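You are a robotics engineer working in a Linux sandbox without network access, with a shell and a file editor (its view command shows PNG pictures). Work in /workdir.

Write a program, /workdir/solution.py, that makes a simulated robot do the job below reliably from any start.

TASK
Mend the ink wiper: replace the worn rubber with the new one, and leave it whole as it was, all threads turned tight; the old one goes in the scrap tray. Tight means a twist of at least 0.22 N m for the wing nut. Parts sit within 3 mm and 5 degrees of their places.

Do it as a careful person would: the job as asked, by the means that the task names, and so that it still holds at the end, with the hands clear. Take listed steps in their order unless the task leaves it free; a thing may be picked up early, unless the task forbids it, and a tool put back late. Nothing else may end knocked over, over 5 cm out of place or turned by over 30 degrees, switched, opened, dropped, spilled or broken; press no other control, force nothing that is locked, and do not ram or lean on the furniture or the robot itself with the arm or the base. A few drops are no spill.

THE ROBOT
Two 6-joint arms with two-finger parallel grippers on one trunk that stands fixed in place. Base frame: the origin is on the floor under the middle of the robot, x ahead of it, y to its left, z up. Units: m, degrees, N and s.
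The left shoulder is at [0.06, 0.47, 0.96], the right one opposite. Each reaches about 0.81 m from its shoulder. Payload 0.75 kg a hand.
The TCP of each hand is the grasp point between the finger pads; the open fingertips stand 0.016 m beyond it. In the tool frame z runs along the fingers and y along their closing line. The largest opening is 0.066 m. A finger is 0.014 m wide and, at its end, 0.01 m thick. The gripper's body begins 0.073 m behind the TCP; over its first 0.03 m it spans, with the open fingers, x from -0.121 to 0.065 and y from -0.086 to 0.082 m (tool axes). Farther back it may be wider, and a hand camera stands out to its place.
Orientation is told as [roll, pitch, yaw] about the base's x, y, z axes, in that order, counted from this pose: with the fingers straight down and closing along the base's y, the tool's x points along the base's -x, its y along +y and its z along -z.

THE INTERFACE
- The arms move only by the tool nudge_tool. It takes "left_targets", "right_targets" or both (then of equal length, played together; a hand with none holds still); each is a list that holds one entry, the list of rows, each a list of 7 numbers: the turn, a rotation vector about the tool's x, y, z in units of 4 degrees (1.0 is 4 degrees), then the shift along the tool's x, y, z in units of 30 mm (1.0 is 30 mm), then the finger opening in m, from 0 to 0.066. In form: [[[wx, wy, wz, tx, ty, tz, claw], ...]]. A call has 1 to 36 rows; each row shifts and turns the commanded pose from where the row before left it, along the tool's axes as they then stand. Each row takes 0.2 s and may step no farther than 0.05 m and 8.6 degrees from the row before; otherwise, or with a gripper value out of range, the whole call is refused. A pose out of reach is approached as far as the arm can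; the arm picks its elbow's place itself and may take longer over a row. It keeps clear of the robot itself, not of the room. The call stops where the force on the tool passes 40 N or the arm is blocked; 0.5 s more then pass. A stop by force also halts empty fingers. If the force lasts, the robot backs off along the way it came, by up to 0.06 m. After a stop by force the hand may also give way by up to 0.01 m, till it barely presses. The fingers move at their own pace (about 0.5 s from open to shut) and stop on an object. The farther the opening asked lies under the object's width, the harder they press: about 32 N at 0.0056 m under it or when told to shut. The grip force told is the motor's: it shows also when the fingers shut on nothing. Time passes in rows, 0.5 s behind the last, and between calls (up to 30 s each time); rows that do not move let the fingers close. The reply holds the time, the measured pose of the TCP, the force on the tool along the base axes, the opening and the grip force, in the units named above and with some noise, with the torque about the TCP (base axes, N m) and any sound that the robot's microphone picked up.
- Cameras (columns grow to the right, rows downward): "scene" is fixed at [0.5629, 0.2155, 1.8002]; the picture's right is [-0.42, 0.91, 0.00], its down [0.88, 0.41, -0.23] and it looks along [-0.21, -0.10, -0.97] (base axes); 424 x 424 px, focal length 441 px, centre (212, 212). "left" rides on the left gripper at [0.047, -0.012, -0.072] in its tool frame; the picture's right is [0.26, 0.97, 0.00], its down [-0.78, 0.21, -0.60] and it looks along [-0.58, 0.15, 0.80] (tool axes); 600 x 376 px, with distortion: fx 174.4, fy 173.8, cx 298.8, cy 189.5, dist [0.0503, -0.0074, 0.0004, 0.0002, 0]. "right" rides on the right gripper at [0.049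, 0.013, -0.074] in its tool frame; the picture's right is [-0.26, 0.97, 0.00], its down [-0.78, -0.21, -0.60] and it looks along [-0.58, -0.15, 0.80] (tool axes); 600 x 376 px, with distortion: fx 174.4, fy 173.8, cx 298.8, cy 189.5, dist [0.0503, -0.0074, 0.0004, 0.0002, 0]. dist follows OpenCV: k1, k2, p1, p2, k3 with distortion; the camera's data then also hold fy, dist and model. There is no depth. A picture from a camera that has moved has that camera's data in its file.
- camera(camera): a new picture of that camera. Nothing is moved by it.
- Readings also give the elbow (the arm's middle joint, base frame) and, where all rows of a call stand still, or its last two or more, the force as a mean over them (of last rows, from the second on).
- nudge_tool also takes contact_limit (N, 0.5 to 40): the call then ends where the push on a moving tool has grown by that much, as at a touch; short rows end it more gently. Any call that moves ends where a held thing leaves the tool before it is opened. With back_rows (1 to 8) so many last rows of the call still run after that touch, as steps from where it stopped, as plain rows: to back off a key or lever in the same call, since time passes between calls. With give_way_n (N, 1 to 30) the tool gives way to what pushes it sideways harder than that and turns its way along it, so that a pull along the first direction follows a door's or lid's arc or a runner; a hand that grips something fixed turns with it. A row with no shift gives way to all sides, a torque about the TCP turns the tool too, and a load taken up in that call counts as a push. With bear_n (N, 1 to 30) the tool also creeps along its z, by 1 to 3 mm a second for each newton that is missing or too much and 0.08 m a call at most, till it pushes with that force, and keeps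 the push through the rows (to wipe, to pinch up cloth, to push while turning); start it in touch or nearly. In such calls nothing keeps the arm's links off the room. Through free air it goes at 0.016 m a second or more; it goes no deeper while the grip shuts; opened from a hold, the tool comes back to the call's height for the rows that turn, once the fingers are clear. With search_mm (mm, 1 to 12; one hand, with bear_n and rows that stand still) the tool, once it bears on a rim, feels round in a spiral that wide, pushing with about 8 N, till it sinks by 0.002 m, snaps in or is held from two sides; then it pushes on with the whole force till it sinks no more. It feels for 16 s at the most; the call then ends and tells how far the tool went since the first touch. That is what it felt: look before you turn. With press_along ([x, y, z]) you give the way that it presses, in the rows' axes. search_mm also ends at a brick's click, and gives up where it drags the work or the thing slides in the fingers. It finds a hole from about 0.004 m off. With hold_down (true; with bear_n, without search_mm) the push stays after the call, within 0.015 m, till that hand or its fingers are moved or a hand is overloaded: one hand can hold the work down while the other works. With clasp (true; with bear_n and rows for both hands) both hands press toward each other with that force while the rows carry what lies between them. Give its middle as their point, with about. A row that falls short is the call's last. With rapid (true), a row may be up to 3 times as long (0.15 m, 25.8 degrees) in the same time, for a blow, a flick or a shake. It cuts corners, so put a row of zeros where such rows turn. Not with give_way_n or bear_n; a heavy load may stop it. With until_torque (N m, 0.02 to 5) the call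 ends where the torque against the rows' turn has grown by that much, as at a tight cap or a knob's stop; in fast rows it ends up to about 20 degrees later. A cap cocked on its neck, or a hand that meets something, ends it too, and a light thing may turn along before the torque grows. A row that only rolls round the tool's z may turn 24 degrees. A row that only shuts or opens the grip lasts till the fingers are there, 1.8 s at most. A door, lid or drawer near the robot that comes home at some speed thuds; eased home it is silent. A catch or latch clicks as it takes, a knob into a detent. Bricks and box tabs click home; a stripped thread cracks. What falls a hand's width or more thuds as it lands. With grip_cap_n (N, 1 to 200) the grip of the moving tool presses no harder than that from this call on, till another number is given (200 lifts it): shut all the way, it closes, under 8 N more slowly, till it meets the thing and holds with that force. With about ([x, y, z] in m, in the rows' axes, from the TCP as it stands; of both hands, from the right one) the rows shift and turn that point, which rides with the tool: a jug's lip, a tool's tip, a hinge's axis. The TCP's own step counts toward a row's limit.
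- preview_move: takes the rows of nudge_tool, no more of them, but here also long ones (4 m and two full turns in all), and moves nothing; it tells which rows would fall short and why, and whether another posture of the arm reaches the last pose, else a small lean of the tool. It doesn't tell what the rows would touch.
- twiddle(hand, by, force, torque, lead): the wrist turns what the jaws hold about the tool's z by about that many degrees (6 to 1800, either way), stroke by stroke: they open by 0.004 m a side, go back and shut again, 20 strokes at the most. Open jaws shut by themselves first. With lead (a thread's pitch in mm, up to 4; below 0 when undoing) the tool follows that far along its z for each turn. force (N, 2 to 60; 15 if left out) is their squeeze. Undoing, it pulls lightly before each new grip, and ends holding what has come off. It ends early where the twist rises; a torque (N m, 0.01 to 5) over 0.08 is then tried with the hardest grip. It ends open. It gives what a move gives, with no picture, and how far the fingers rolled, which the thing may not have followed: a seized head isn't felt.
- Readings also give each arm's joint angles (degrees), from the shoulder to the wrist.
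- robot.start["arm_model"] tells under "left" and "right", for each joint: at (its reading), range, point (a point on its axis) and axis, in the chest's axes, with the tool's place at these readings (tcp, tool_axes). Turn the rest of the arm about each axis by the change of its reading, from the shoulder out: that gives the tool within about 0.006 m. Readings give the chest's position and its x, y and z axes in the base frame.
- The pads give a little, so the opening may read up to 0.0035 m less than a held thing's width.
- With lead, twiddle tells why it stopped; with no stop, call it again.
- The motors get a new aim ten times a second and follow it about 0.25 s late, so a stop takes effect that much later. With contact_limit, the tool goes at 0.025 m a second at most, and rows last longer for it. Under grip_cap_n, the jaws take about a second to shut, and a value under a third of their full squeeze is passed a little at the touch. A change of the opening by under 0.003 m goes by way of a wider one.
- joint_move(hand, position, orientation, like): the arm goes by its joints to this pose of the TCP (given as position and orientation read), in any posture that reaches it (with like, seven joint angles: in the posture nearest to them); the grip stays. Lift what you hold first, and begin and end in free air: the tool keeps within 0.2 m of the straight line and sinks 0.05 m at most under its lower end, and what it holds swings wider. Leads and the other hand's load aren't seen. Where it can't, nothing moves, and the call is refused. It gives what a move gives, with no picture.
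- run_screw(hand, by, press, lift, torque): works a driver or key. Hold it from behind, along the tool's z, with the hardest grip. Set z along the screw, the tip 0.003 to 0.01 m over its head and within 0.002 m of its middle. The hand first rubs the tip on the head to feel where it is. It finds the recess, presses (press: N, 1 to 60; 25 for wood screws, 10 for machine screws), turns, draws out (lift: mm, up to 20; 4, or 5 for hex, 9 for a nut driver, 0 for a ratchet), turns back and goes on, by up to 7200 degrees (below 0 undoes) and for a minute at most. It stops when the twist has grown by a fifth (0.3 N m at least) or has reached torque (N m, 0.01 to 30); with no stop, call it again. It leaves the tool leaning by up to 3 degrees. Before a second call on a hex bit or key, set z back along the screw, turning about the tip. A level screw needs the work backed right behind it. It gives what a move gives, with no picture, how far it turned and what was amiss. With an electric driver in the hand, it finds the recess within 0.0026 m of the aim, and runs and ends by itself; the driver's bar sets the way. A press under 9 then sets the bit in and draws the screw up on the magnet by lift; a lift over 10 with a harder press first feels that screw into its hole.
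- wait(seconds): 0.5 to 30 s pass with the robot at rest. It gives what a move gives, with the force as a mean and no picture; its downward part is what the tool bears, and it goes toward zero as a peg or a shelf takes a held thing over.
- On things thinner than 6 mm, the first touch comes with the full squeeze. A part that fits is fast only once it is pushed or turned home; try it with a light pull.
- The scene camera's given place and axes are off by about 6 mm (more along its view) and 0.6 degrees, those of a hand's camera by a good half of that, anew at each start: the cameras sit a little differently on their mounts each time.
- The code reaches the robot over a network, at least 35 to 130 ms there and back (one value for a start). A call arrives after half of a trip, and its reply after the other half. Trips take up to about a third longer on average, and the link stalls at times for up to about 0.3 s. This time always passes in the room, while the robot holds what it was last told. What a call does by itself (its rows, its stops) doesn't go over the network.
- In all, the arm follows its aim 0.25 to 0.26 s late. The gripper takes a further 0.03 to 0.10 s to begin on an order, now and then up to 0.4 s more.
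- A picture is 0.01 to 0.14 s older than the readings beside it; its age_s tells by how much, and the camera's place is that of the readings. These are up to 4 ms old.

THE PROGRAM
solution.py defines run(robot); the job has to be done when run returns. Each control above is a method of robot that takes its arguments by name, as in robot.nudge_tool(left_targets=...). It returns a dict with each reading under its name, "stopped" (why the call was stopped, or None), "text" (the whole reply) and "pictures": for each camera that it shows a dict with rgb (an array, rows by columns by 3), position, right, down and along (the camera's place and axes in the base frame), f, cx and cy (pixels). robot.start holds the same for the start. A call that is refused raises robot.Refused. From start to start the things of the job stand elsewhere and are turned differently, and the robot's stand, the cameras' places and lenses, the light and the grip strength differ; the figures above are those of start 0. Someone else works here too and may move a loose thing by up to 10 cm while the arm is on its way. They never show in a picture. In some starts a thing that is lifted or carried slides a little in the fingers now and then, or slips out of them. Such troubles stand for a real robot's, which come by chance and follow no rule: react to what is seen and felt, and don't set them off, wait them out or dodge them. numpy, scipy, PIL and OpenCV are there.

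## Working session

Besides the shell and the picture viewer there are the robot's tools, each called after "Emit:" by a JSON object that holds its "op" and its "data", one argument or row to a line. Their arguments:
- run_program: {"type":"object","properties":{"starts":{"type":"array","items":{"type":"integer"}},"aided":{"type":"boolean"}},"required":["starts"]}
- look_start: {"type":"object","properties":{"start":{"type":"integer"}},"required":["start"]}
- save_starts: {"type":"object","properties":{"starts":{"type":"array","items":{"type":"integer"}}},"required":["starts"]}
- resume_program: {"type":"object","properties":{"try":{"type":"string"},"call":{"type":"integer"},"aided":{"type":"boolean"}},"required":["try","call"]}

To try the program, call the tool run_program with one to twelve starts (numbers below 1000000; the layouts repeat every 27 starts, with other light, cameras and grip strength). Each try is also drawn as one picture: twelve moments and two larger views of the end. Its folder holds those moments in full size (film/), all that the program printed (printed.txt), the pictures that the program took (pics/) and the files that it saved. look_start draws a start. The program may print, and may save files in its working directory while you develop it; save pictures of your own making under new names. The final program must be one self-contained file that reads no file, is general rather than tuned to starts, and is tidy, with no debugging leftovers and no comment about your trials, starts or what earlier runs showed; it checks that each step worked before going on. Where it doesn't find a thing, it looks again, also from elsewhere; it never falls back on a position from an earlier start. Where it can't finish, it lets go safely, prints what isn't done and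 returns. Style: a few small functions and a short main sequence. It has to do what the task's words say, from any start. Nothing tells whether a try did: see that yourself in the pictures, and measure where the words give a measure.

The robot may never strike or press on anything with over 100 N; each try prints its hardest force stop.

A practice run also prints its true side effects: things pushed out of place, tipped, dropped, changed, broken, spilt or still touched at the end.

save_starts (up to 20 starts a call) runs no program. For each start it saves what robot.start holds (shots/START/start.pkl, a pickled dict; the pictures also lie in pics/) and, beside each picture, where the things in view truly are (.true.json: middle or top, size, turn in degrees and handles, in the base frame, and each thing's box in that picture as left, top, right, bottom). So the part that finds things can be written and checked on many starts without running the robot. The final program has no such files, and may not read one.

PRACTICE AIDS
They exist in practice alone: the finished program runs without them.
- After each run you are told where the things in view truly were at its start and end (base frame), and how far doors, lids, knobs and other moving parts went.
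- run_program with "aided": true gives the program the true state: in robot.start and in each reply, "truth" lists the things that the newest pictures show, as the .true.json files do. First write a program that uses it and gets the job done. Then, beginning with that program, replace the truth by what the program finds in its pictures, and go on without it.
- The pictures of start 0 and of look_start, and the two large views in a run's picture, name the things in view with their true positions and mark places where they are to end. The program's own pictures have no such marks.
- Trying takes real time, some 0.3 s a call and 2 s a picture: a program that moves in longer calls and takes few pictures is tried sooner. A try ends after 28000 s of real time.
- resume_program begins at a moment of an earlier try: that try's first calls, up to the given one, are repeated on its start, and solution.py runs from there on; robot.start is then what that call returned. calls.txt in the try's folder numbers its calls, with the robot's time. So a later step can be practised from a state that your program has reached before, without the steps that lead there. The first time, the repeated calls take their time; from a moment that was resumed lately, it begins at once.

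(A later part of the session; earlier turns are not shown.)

Emit:
{"op": "run_program", "data": {
  "starts": [1012,1013,1014,1015,1016,1017,1018,1019,1020,1021,1022,1023]
}}

```text
start 1012: the program ran to its end; ended at 1513 s after 1324 calls; force stops 0; side effects: none; picture: runs/046_start1012/film.png
truly, at the start (base frame, m): wiper handle middle [0.461, 0.078, 0.767], turned -77.0 degrees; new rubber middle [0.542, 0.386, 0.762], turned -16.0 degrees; clamp bar middle [0.438, 0.073, 0.772], turned -77.0 degrees; wing nut middle [0.425, 0.126, 0.785], turned -77.0 degrees; wing nut middle [0.451, 0.019, 0.785], turned -77.0 degrees; worn rubber middle [0.427, 0.07, 0.764], turned -77.0 degrees; tray top [0.54, -0.128, 0.754], turned -105.0 degrees; spares board middle [0.473, 0.368, 0.759], turned -101.0 degrees; scrap tray middle [0.54, -0.128, 0.765], turned -105.0 degrees; foam offcut middle [0.735, 0.394, 0.752]; flowered cloth middle [0.743, 0.461, 0.753]; cloth scrap middle [0.626, 0.558, 0.751]
truly, at the end (base frame, m): wiper handle middle [0.463, 0.081, 0.767], turned -79.0 degrees; new rubber middle [0.429, 0.075, 0.764], turned -79.0 degrees; clamp bar middle [0.44, 0.077, 0.772], turned -79.0 degrees; wing nut middle [0.429, 0.131, 0.785], turned 109.0 degrees; wing nut middle [0.45, 0.023, 0.785], turned 109.0 degrees; worn rubber middle [0.537, -0.127, 0.758], turned 171.0 degrees; tray top [0.54, -0.128, 0.754], turned -105.0 degrees; cardboard sheet middle [0.475, -0.44, 0.752], turned -90.0 degrees; spares board middle [0.473, 0.368, 0.759], turned -101.0 degrees; masking tape wad middle [0.532, -0.415, 0.758], turned -115.0 degrees; bottle cap middle [0.654, -0.453, 0.89], turned -162.0 degrees; masking tape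 wad middle [0.594, -0.479, 0.759], turned -138.0 degrees; cardboard disc middle [0.583, -0.41, 0.751], turned -90.0 degrees
The wiper is mended.

start 1013: the program ran to its end; ended at 1596 s after 1430 calls; force stops 0; side effects: none; picture: runs/046_start1013/film.png
truly, at the start (base frame, m): wiper handle middle [0.432, -0.008, 0.767], turned -113.0 degrees; new rubber middle [0.436, 0.32, 0.768], turned -129.0 degrees; clamp bar middle [0.41, 0.001, 0.772], turned -113.0 degrees; wing nut middle [0.431, 0.051, 0.785], turned -113.0 degrees; wing nut middle [0.389, -0.05, 0.785], turned -113.0 degrees; worn rubber middle [0.399, 0.005, 0.764], turned -113.0 degrees; tray top [0.478, -0.192, 0.754], turned -83.0 degrees; scrap tray middle [0.478, -0.192, 0.765], turned -83.0 degrees; spares board middle [0.436, 0.301, 0.759], turned -84.0 degrees; rubber band middle [0.508, -0.381, 0.751], turned -90.0 degrees
truly, at the end (base frame, m): wiper handle middle [0.432, -0.012, 0.767], turned -114.0 degrees; new rubber middle [0.4, 0.002, 0.764], turned -114.0 degrees; clamp bar middle [0.411, -0.002, 0.772], turned -114.0 degrees; wing nut middle [0.433, 0.048, 0.785], turned 65.0 degrees; wing nut middle [0.388, -0.053, 0.785], turned 52.0 degrees; worn rubber middle [0.474, -0.193, 0.758], turned -174.0 degrees; tray top [0.478, -0.192, 0.754], turned -83.0 degrees; cardboard sheet middle [0.425, -0.54, 0.752], turned -90.0 degrees; masking tape wad middle [0.482, -0.515, 0.758], turned -115.0 degrees; bottle cap middle [0.604, -0.553, 0.89], turned -162.0 degrees; spares board middle [0.436, 0.301, 0.759], turned -84.0 degrees; cardboard disc middle [0.533, -0.51, 0.751], turned -90.0 degrees; rubber band middle [0.536, -0.563, 0.752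], turned -90.0 degrees; masking tape wad middle [0.544, -0.579, 0.759], turned -138.0 degrees; rubber band middle [0.508, -0.381, 0.751], turned -90.0 degrees; ink bottle middle [0.604, -0.553, 0.822], turned -162.0 degrees
The wiper is mended.

start 1014: the program ran to its end; ended at 1684 s after 1537 calls; force stops 0; side effects: none; picture: runs/046_start1014/film.png
truly, at the start (base frame, m): wiper handle middle [0.476, -0.076, 0.767], turned -106.0 degrees; new rubber middle [0.411, 0.22, 0.768], turned -121.0 degrees; clamp bar middle [0.454, -0.07, 0.772], turned -106.0 degrees; wing nut middle [0.469, -0.017, 0.785], turned -106.0 degrees; wing nut middle [0.439, -0.123, 0.785], turned -106.0 degrees; worn rubber middle [0.443, -0.067, 0.764], turned -106.0 degrees; tray top [0.43, -0.28, 0.754], turned -107.0 degrees; spares board middle [0.365, 0.225, 0.759], turned -94.0 degrees; scrap tray middle [0.43, -0.28, 0.765], turned -107.0 degrees; foam offcut middle [0.635, 0.244, 0.752]; flowered cloth middle [0.643, 0.311, 0.753]; rubber band middle [0.458, -0.431, 0.751], turned -90.0 degrees; cloth scrap middle [0.526, 0.408, 0.751]
truly, at the end (base frame, m): wiper handle middle [0.478, -0.073, 0.767], turned -103.0 degrees; new rubber middle [0.443, -0.066, 0.764], turned -103.0 degrees; clamp bar middle [0.455, -0.068, 0.772], turned -103.0 degrees; wing nut middle [0.467, -0.014, 0.785], turned 84.0 degrees; wing nut middle [0.443, -0.121, 0.785], turned 93.0 degrees; worn rubber middle [0.428, -0.281, 0.758], turned 163.0 degrees; tray top [0.43, -0.28, 0.754], turned -107.0 degrees; cardboard sheet middle [0.375, -0.59, 0.752], turned -90.0 degrees; masking tape wad middle [0.432, -0.565, 0.758], turned -115.0 degrees;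 bottle cap middle [0.554, -0.603, 0.89], turned -162.0 degrees; rubber band middle [0.458, -0.431, 0.751], turned -90.0 degrees; rubber band middle [0.48, -0.505, 0.754], turned -90.0 degrees; rubber band middle [0.482, -0.501, 0.752], turned -90.0 degrees; rubber band middle [0.489, -0.5, 0.755], turned -90.0 degrees; cardboard disc middle [0.483, -0.56, 0.751], turned -90.0 degrees; rubber band middle [0.488, -0.499, 0.751], turned -90.0 degrees
Beginning again: the right arm was stopped: stopped in row 9 (right hand): the held thing left the tool; the commanded pose is now the measured one
The wiper is mended.

start 1015: the program ran to its end; ended at 1520 s after 1327 calls; force stops 0; side effects: none; picture: runs/046_start1015/film.png
truly, at the start (base frame, m): wiper handle middle [0.423, 0.038, 0.767], turned -43.0 degrees; new rubber middle [0.341, 0.282, 0.769], turned 94.0 degrees; clamp bar middle [0.407, 0.021, 0.772], turned -43.0 degrees; wing nut middle [0.367, 0.058, 0.785], turned -43.0 degrees; wing nut middle [0.448, -0.016, 0.785], turned -43.0 degrees; worn rubber middle [0.4, 0.012, 0.764], turned -43.0 degrees; tray top [0.41, -0.178, 0.754], turned -106.0 degrees; spares board middle [0.382, 0.313, 0.759], turned -97.0 degrees; scrap tray middle [0.41, -0.178, 0.765], turned -106.0 degrees; foam offcut middle [0.635, 0.294, 0.752]; flowered cloth middle [0.643, 0.361, 0.753]; cloth scrap middle [0.526, 0.458, 0.751]
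truly, at the end (base frame, m): wiper handle middle [0.426, 0.032, 0.767], turned -45.0 degrees; new rubber middle [0.401, 0.007, 0.764], turned -45.0 degrees; clamp bar middle [0.41, 0.015, 0.772], turned -45.0 degrees; wing nut middle [0.371, 0.054, 0.785], turned 131.0 degrees; wing nut middle [0.449, -0.023, 0.785], turned -150.0 degrees; worn rubber middle [0.41, -0.179, 0.758], turned -16.0 degrees; tray top [0.41, -0.178, 0.754], turned -106.0 degrees; cardboard sheet middle [0.375, -0.54, 0.752], turned -90.0 degrees; masking tape wad middle [0.432, -0.515, 0.758], turned -115.0 degrees; bottle cap middle [0.554, -0.553, 0.89], turned -162.0 degrees; cardboard disc middle [0.483, -0.51, 0.751], turned -90.0 degrees; spares board middle [0.382, 0.313, 0.759], turned -97.0 degrees; rubber band middle [0.486, -0.563, 0.752], turned -90.0 degrees; rubber band middle [0.458, -0.381, 0.751], turned -90.0 degrees; masking tape wad middle [0.494, -0.579, 0.759], turned -138.0 degrees; ink bottle middle [0.554, -0.553, 0.822], turned -162.0 degrees
The wiper is mended.

start 1016: the program ran to its end; ended at 1602 s after 1404 calls; force stops 0; side effects: none; picture: runs/046_start1016/film.png
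truly, at the start (base frame, m): wiper handle middle [0.496, 0.107, 0.767], turned -65.0 degrees; new rubber middle [0.448, 0.448, 0.769], turned -152.0 degrees; clamp bar middle [0.474, 0.097, 0.772], turned -65.0 degrees; wing nut middle [0.451, 0.147, 0.785], turned -65.0 degrees; wing nut middle [0.498, 0.047, 0.785], turned -65.0 degrees; worn rubber middle [0.464, 0.092, 0.764], turned -65.0 degrees; tray top [0.467, -0.146, 0.754], turned -73.0 degrees; scrap tray middle [0.467, -0.146, 0.765], turned -73.0 degrees; spares board middle [0.454, 0.355, 0.759], turned -96.0 degrees; cloth scrap middle [0.576, 0.508, 0.751]; cord offcut middle [0.561, -0.332, 0.752]; foam offcut middle [0.685, 0.344, 0.752]; flowered cloth middle [0.693, 0.412, 0.753]; jar lid middle [0.614, -0.376, 0.813], turned -90.0 degrees; rubber band middle [0.539, -0.4, 0.755], turned -90.0 degrees; rubber band middle [0.538, -0.399, 0.751], turned -90.0 degrees
truly, at the end (base frame, m): wiper handle middle [0.488, 0.104, 0.767], turned -66.0 degrees; new rubber middle [0.456, 0.088, 0.764], turned -66.0 degrees; clamp bar middle [0.466, 0.094, 0.772], turned -66.0 degrees; wing nut middle [0.444, 0.144, 0.785], turned -64.0 degrees; wing nut middle [0.489, 0.044, 0.785], turned -101.0 degrees; worn rubber middle [0.468, -0.147, 0.758], turned -163.0 degrees; tray top [0.467, -0.146, 0.754], turned -73.0 degrees; cardboard sheet middle [0.425, -0.49, 0.752], turned -90.0 degrees; masking tape wad middle [0.482, -0.465, 0.758], turned -115.0 degrees; spares board middle [0.453, 0.355, 0.759], turned -96.0 degrees; bottle cap middle [0.604, -0.503, 0.89], turned -162.0 degrees; rubber band middle [0.536, -0.513, 0.752], turned -90.0 degrees; cardboard disc middle [0.533, -0.46, 0.751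], turned -90.0 degrees; masking tape wad middle [0.544, -0.529, 0.759], turned -138.0 degrees; rubber band middle [0.539, -0.4, 0.755], turned -90.0 degrees; rubber band middle [0.538, -0.399, 0.751], turned -90.0 degrees
The wiper is mended.

start 1017: the program ran to its end; ended at 1557 s after 1327 calls; force stops 0; side effects: none; picture: runs/046_start1017/film.png
truly, at the start (base frame, m): wiper handle middle [0.426, -0.118, 0.767], turned -103.0 degrees; new rubber middle [0.372, 0.15, 0.769], turned -117.0 degrees; clamp bar middle [0.403, -0.113, 0.772], turned -103.0 degrees; wing nut middle [0.415, -0.059, 0.785], turned -103.0 degrees; wing nut middle [0.391, -0.166, 0.785], turned -103.0 degrees; worn rubber middle [0.392, -0.11, 0.764], turned -103.0 degrees; tray top [0.399, -0.327, 0.754], turned -73.0 degrees; spares board middle [0.404, 0.185, 0.759], turned -96.0 degrees; scrap tray middle [0.399, -0.327, 0.765], turned -73.0 degrees; foam offcut middle [0.635, 0.194, 0.752]; rubber band middle [0.458, -0.481, 0.751], turned -90.0 degrees; cord offcut middle [0.511, -0.482, 0.752]; flowered cloth middle [0.643, 0.261, 0.753]; jar lid middle [0.564, -0.526, 0.813], turned -90.0 degrees
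truly, at the end (base frame, m): wiper handle middle [0.425, -0.117, 0.767], turned -101.0 degrees; new rubber middle [0.391, -0.11, 0.764], turned -101.0 degrees; clamp bar middle [0.402, -0.113, 0.772], turned -101.0 degrees; wing nut middle [0.412, -0.059, 0.785], turned 86.0 degrees; wing nut middle [0.392, -0.167, 0.785], turned 83.0 degrees; worn rubber middle [0.396, -0.328, 0.758], turned -163.0 degrees; tray top [0.399, -0.327, 0.754], turned -73.0 degrees; cardboard sheet middle [0.375, -0.64, 0.752], turned -90.0 degrees; masking tape wad middle [0.432, -0.615, 0.758], turned -115.0 degrees; rubber band middle [0.458, -0.481, 0.751], turned -90.0 degrees; bottle cap middle [0.554, -0.653, 0.89], turned -162.0 degrees; rubber band middle [0.48, -0.555, 0.754], turned -90.0 degrees; rubber band middle [0.482, -0.551, 0.752], turned -90.0 degrees; rubber band middle [0.489, -0.55, 0.755], turned -90.0 degrees; rubber band middle [0.488, -0.549, 0.751], turned -90.0 degrees; cardboard disc middle [0.483, -0.61, 0.751], turned -90.0 degrees
The wiper is mended.

start 1018: the program ran to its end; ended at 1534 s after 1370 calls; force stops 0; side effects: none; picture: runs/046_start1018/film.png
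truly, at the start (base frame, m): wiper handle middle [0.455, 0.079, 0.767], turned -130.0 degrees; new rubber middle [0.399, 0.392, 0.769], turned 158.0 degrees; clamp bar middle [0.437, 0.093, 0.772], turned -130.0 degrees; wing nut middle [0.472, 0.136, 0.785], turned -130.0 degrees; wing nut middle [0.402, 0.051, 0.785], turned -130.0 degrees; worn rubber middle [0.428, 0.101, 0.764], turned -130.0 degrees; tray top [0.399, -0.182, 0.754], turned -79.0 degrees; scrap tray middle [0.399, -0.182, 0.765], turned -79.0 degrees; rubber band middle [0.459, -0.331, 0.751], turned -90.0 degrees; spares board middle [0.389, 0.344, 0.759], turned -82.0 degrees; cord offcut middle [0.511, -0.332, 0.752]; jar lid middle [0.564, -0.376, 0.813], turned -90.0 degrees; rubber band middle [0.489, -0.4, 0.755], turned -90.0 degrees; pigment jar middle [0.564, -0.376, 0.784], turned -90.0 degrees
truly, at the end (base frame, m): wiper handle middle [0.446, 0.084, 0.767], turned -130.0 degrees; new rubber middle [0.419, 0.107, 0.764], turned -130.0 degrees; clamp bar middle [0.428, 0.1, 0.772], turned -130.0 degrees; wing nut middle [0.463, 0.142, 0.785], turned 175.0 degrees; wing nut middle [0.392, 0.057, 0.785], turned 160.0 degrees; worn rubber middle [0.406, -0.192, 0.758], turned -171.0 degrees; tray top [0.399, -0.182, 0.754], turned -79.0 degrees; cardboard sheet middle [0.375, -0.49, 0.752], turned -90.0 degrees; masking tape wad middle [0.432, -0.465, 0.758], turned -115.0 degrees; bottle cap middle [0.554, -0.503, 0.89], turned -162.0 degrees; spares board middle [0.389, 0.344, 0.759], turned -82.0 degrees; rubber band middle [0.486, -0.513, 0.752], turned -90.0 degrees; cardboard disc middle [0.483, -0.46, 0.751], turned -90.0 degrees; masking tape wad middle [0.494, -0.529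, 0.759], turned -138.0 degrees; rubber band middle [0.495, -0.517, 0.751], turned -90.0 degrees; rubber band middle [0.489, -0.4, 0.755], turned -90.0 degrees
The wiper is mended.

start 1019: the program ran to its end; ended at 1522 s after 1374 calls; force stops 0; side effects: none; picture: runs/046_start1019/film.png
truly, at the start (base frame, m): wiper handle middle [0.433, 0.079, 0.767], turned -90.0 degrees; new rubber middle [0.326, 0.322, 0.77], turned -91.0 degrees; clamp bar middle [0.409, 0.079, 0.772], turned -90.0 degrees; wing nut middle [0.409, 0.134, 0.785], turned -90.0 degrees; wing nut middle [0.409, 0.024, 0.785], turned -90.0 degrees; worn rubber middle [0.398, 0.079, 0.764], turned -90.0 degrees; tray top [0.398, -0.176, 0.754], turned -91.0 degrees; spares board middle [0.362, 0.36, 0.759], turned -96.0 degrees; scrap tray middle [0.398, -0.176, 0.765], turned -91.0 degrees; foam offcut middle [0.635, 0.344, 0.752]; flowered cloth middle [0.643, 0.412, 0.753]; cloth scrap middle [0.526, 0.508, 0.751]; rubber band middle [0.459, -0.331, 0.751], turned -90.0 degrees
truly, at the end (base frame, m): wiper handle middle [0.432, 0.081, 0.767], turned -92.0 degrees; new rubber middle [0.397, 0.082, 0.764], turned -92.0 degrees; clamp bar middle [0.408, 0.082, 0.772], turned -92.0 degrees; wing nut middle [0.411, 0.137, 0.785], turned 82.0 degrees; wing nut middle [0.407, 0.027, 0.785], turned 144.0 degrees; worn rubber middle [0.402, -0.183, 0.758], turned 177.0 degrees; tray top [0.398, -0.176, 0.754], turned -91.0 degrees; cardboard sheet middle [0.375, -0.49, 0.752], turned -90.0 degrees; masking tape wad middle [0.432, -0.465, 0.758], turned -115.0 degrees; bottle cap middle [0.554, -0.503, 0.89], turned -162.0 degrees; spares board middle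 [0.362, 0.36, 0.759], turned -96.0 degrees; rubber band middle [0.486, -0.513, 0.752], turned -90.0 degrees; masking tape wad middle [0.494, -0.529, 0.759], turned -138.0 degrees; cardboard disc middle [0.483, -0.46, 0.751], turned -90.0 degrees; rubber band middle [0.495, -0.517, 0.751], turned -90.0 degrees; ink bottle middle [0.554, -0.503, 0.822], turned -162.0 degrees
The wiper is mended.

start 1020: the program ran to its end; ended at 1477 s after 1276 calls; force stops 0; side effects: none; picture: runs/046_start1020/film.png
truly, at the start (base frame, m): wiper handle middle [0.508, -0.063, 0.767], turned -104.0 degrees; new rubber middle [0.425, 0.225, 0.768], turned -117.0 degrees; clamp bar middle [0.485, -0.057, 0.772], turned -104.0 degrees; wing nut middle [0.498, -0.004, 0.785], turned -104.0 degrees; wing nut middle [0.472, -0.111, 0.785], turned -104.0 degrees; worn rubber middle [0.474, -0.055, 0.764], turned -104.0 degrees; tray top [0.462, -0.297, 0.754], turned -73.0 degrees; spares board middle [0.435, 0.205, 0.759], turned -83.0 degrees; scrap tray middle [0.462, -0.297, 0.765], turned -73.0 degrees
truly, at the end (base frame, m): wiper handle middle [0.507, -0.066, 0.767], turned -102.0 degrees; new rubber middle [0.472, -0.059, 0.764], turned -102.0 degrees; clamp bar middle [0.483, -0.061, 0.772], turned -102.0 degrees; wing nut middle [0.495, -0.008, 0.785], turned 79.0 degrees; wing nut middle [0.472, -0.115, 0.785], turned 82.0 degrees; worn rubber middle [0.459, -0.293, 0.758], turned -163.0 degrees; tray top [0.462, -0.297, 0.754], turned -73.0 degrees; cardboard sheet middle [0.425, -0.64, 0.752], turned -90.0 degrees; masking tape wad middle [0.482, -0.615, 0.758], turned -115.0 degrees; rubber band middle [0.508, -0.481, 0.751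], turned -90.0 degrees; rubber band middle [0.53, -0.555, 0.754], turned -90.0 degrees; rubber band middle [0.532, -0.551, 0.752], turned -90.0 degrees; rubber band middle [0.539, -0.55, 0.755], turned -90.0 degrees; bottle cap middle [0.604, -0.653, 0.89], turned -162.0 degrees; rubber band middle [0.538, -0.549, 0.751], turned -90.0 degrees; cardboard disc middle [0.533, -0.61, 0.751], turned -90.0 degrees
The wiper is mended.

start 1021: the program ran to its end; ended at 1676 s after 1535 calls; force stops 0; side effects: none; picture: runs/046_start1021/film.png
truly, at the start (base frame, m): wiper handle middle [0.464, 0.04, 0.767], turned -71.0 degrees; new rubber middle [0.511, 0.267, 0.765], turned 92.0 degrees; clamp bar middle [0.442, 0.033, 0.772], turned -71.0 degrees; wing nut middle [0.425, 0.085, 0.785], turned -71.0 degrees; wing nut middle [0.46, -0.019, 0.785], turned -71.0 degrees; worn rubber middle [0.431, 0.029, 0.764], turned -71.0 degrees; tray top [0.476, -0.223, 0.754], turned -115.0 degrees; spares board middle [0.441, 0.28, 0.759], turned -98.0 degrees; scrap tray middle [0.476, -0.223, 0.765], turned -115.0 degrees; rubber band middle [0.508, -0.381, 0.751], turned -90.0 degrees; cloth scrap middle [0.576, 0.458, 0.751]; foam offcut middle [0.685, 0.294, 0.752]
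truly, at the end (base frame, m): wiper handle middle [0.464, 0.04, 0.767], turned -73.0 degrees; new rubber middle [0.431, 0.03, 0.764], turned -73.0 degrees; clamp bar middle [0.441, 0.033, 0.772], turned -73.0 degrees; wing nut middle [0.426, 0.086, 0.785], turned -171.0 degrees; wing nut middle [0.457, -0.02, 0.785], turned -87.0 degrees; worn rubber middle [0.476, -0.227, 0.758], turned -26.0 degrees; tray top [0.476, -0.223, 0.754], turned -115.0 degrees; cardboard sheet middle [0.425, -0.54, 0.752], turned -90.0 degrees; masking tape wad middle [0.482, -0.515, 0.758], turned -115.0 degrees; bottle cap middle [0.604, -0.553, 0.89], turned -162.0 degrees; cardboard disc middle [0.533, -0.51, 0.751], turned -90.0 degrees; rubber band middle [0.53, -0.455, 0.754], turned -90.0 degrees; rubber band middle [0.532, -0.451, 0.752], turned -90.0 degrees; rubber band middle [0.508, -0.381, 0.751], turned -90.0 degrees; rubber band middle [0.539, -0.45, 0.755], turned -90.0 degrees; rubber band middle [0.536, -0.563, 0.752], turned -90.0 degrees
The wiper is mended.

start 1022: the program ran to its end; ended at 1610 s after 1305 calls; force stops 0; side effects: none; picture: runs/046_start1022/film.png
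truly, at the start (base frame, m): wiper handle middle [0.431, -0.103, 0.767], turned -42.0 degrees; new rubber middle [0.458, 0.165, 0.769], turned -86.0 degrees; clamp bar middle [0.416, -0.12, 0.772], turned -42.0 degrees; wing nut middle [0.375, -0.084, 0.785], turned -42.0 degrees; wing nut middle [0.457, -0.157, 0.785], turned -42.0 degrees; worn rubber middle [0.408, -0.129, 0.764], turned -42.0 degrees; tray top [0.454, -0.328, 0.754], turned -86.0 degrees; spares board middle [0.438, 0.196, 0.759], turned -101.0 degrees; scrap tray middle [0.454, -0.328, 0.765], turned -86.0 degrees
truly, at the end (base frame, m): wiper handle middle [0.428, -0.101, 0.767], turned -44.0 degrees; new rubber middle [0.403, -0.127, 0.764], turned -44.0 degrees; clamp bar middle [0.411, -0.117, 0.772], turned -44.0 degrees; wing nut middle [0.372, -0.079, 0.785], turned 95.0 degrees; wing nut middle [0.451, -0.156, 0.785], turned 26.0 degrees; worn rubber middle [0.453, -0.328, 0.758], turned 4.0 degrees; tray top [0.454, -0.328, 0.754], turned -86.0 degrees; cardboard sheet middle [0.425, -0.64, 0.752], turned -90.0 degrees; masking tape wad middle [0.482, -0.615, 0.758], turned -115.0 degrees; rubber band middle [0.508, -0.481, 0.751], turned -90.0 degrees; rubber band middle [0.53, -0.555, 0.754], turned -90.0 degrees; rubber band middle [0.532, -0.551, 0.752], turned -90.0 degrees; scrap tray middle [0.454, -0.328, 0.765], turned -86.0 degrees; rubber band middle [0.539, -0.55, 0.755], turned -90.0 degrees; rubber band middle [0.538, -0.549, 0.751], turned -90.0 degrees; bottle cap middle [0.604, -0.653, 0.89], turned -162.0 degrees
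The wiper is mended.

start 1023: the program ran to its end; ended at 1622 s after 1429 calls; force stops 0; side effects: none; picture: runs/046_start1023/film.png
truly, at the start (base frame, m): wiper handle middle [0.483, 0.07, 0.767], turned -87.0 degrees; new rubber middle [0.418, 0.308, 0.768], turned 120.0 degrees; clamp bar middle [0.46, 0.069, 0.772], turned -87.0 degrees; wing nut middle [0.457, 0.124, 0.785], turned -87.0 degrees; wing nut middle [0.462, 0.014, 0.785], turned -87.0 degrees; worn rubber middle [0.448, 0.068, 0.764], turned -87.0 degrees; tray top [0.408, -0.185, 0.754], turned -105.0 degrees; spares board middle [0.387, 0.308, 0.759], turned -105.0 degrees; scrap tray middle [0.408, -0.185, 0.765], turned -105.0 degrees; flowered cloth middle [0.643, 0.361, 0.753]; foam offcut middle [0.635, 0.294, 0.752]; rubber band middle [0.458, -0.381, 0.751], turned -90.0 degrees; jar lid middle [0.564, -0.426, 0.813], turned -90.0 degrees
truly, at the end (base frame, m): wiper handle middle [0.485, 0.073, 0.767], turned -84.0 degrees; new rubber middle [0.45, 0.07, 0.764], turned -84.0 degrees; clamp bar middle [0.462, 0.071, 0.772], turned -84.0 degrees; wing nut middle [0.456, 0.126, 0.785], turned 119.0 degrees; wing nut middle [0.467, 0.016, 0.785], turned 24.0 degrees; worn rubber middle [0.407, -0.185, 0.758], turned -15.0 degrees; tray top [0.408, -0.185, 0.754], turned -105.0 degrees; cardboard sheet middle [0.375, -0.54, 0.752], turned -90.0 degrees; masking tape wad middle [0.432, -0.515, 0.758], turned -115.0 degrees; bottle cap middle [0.554, -0.553, 0.89], turned -162.0 degrees; cardboard disc middle [0.483, -0.51, 0.751], turned -90.0 degrees; rubber band middle [0.486, -0.563, 0.752], turned -90.0 degrees; masking tape wad middle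 [0.494, -0.579, 0.759], turned -138.0 degrees; rubber band middle [0.495, -0.567, 0.751], turned -90.0 degrees; spares board middle [0.387, 0.308, 0.759], turned -105.0 degrees; rubber band middle [0.458, -0.381, 0.751], turned -90.0 degrees
The wiper is mended.
```

View /workdir/runs/046_start1014/film.png

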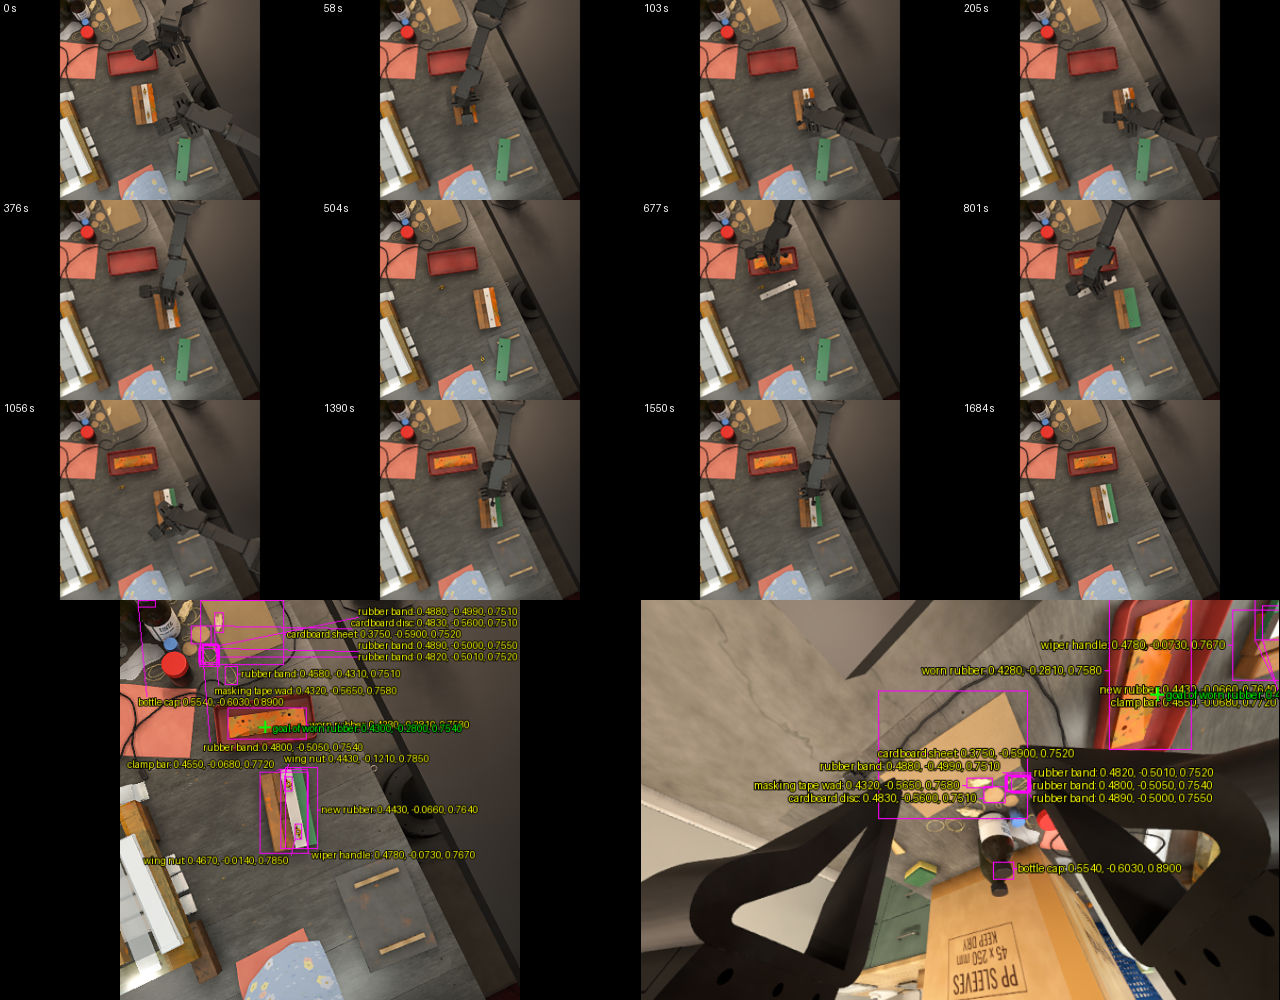

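```bash
cd /workdir/runs; ls 046_start1014; grep -n "left the tool" 046_start1014/calls.txt | cut -c1-250; tail -n 3 046_start1014/calls.txt | cut -c1-200
```

```text
calls.txt
film
film.png
pics
printed.txt
solution.py
1535 1680.1 s nudge_tool
1536 1683.7 s nudge_tool
1537 1684.4 s joint_move
```

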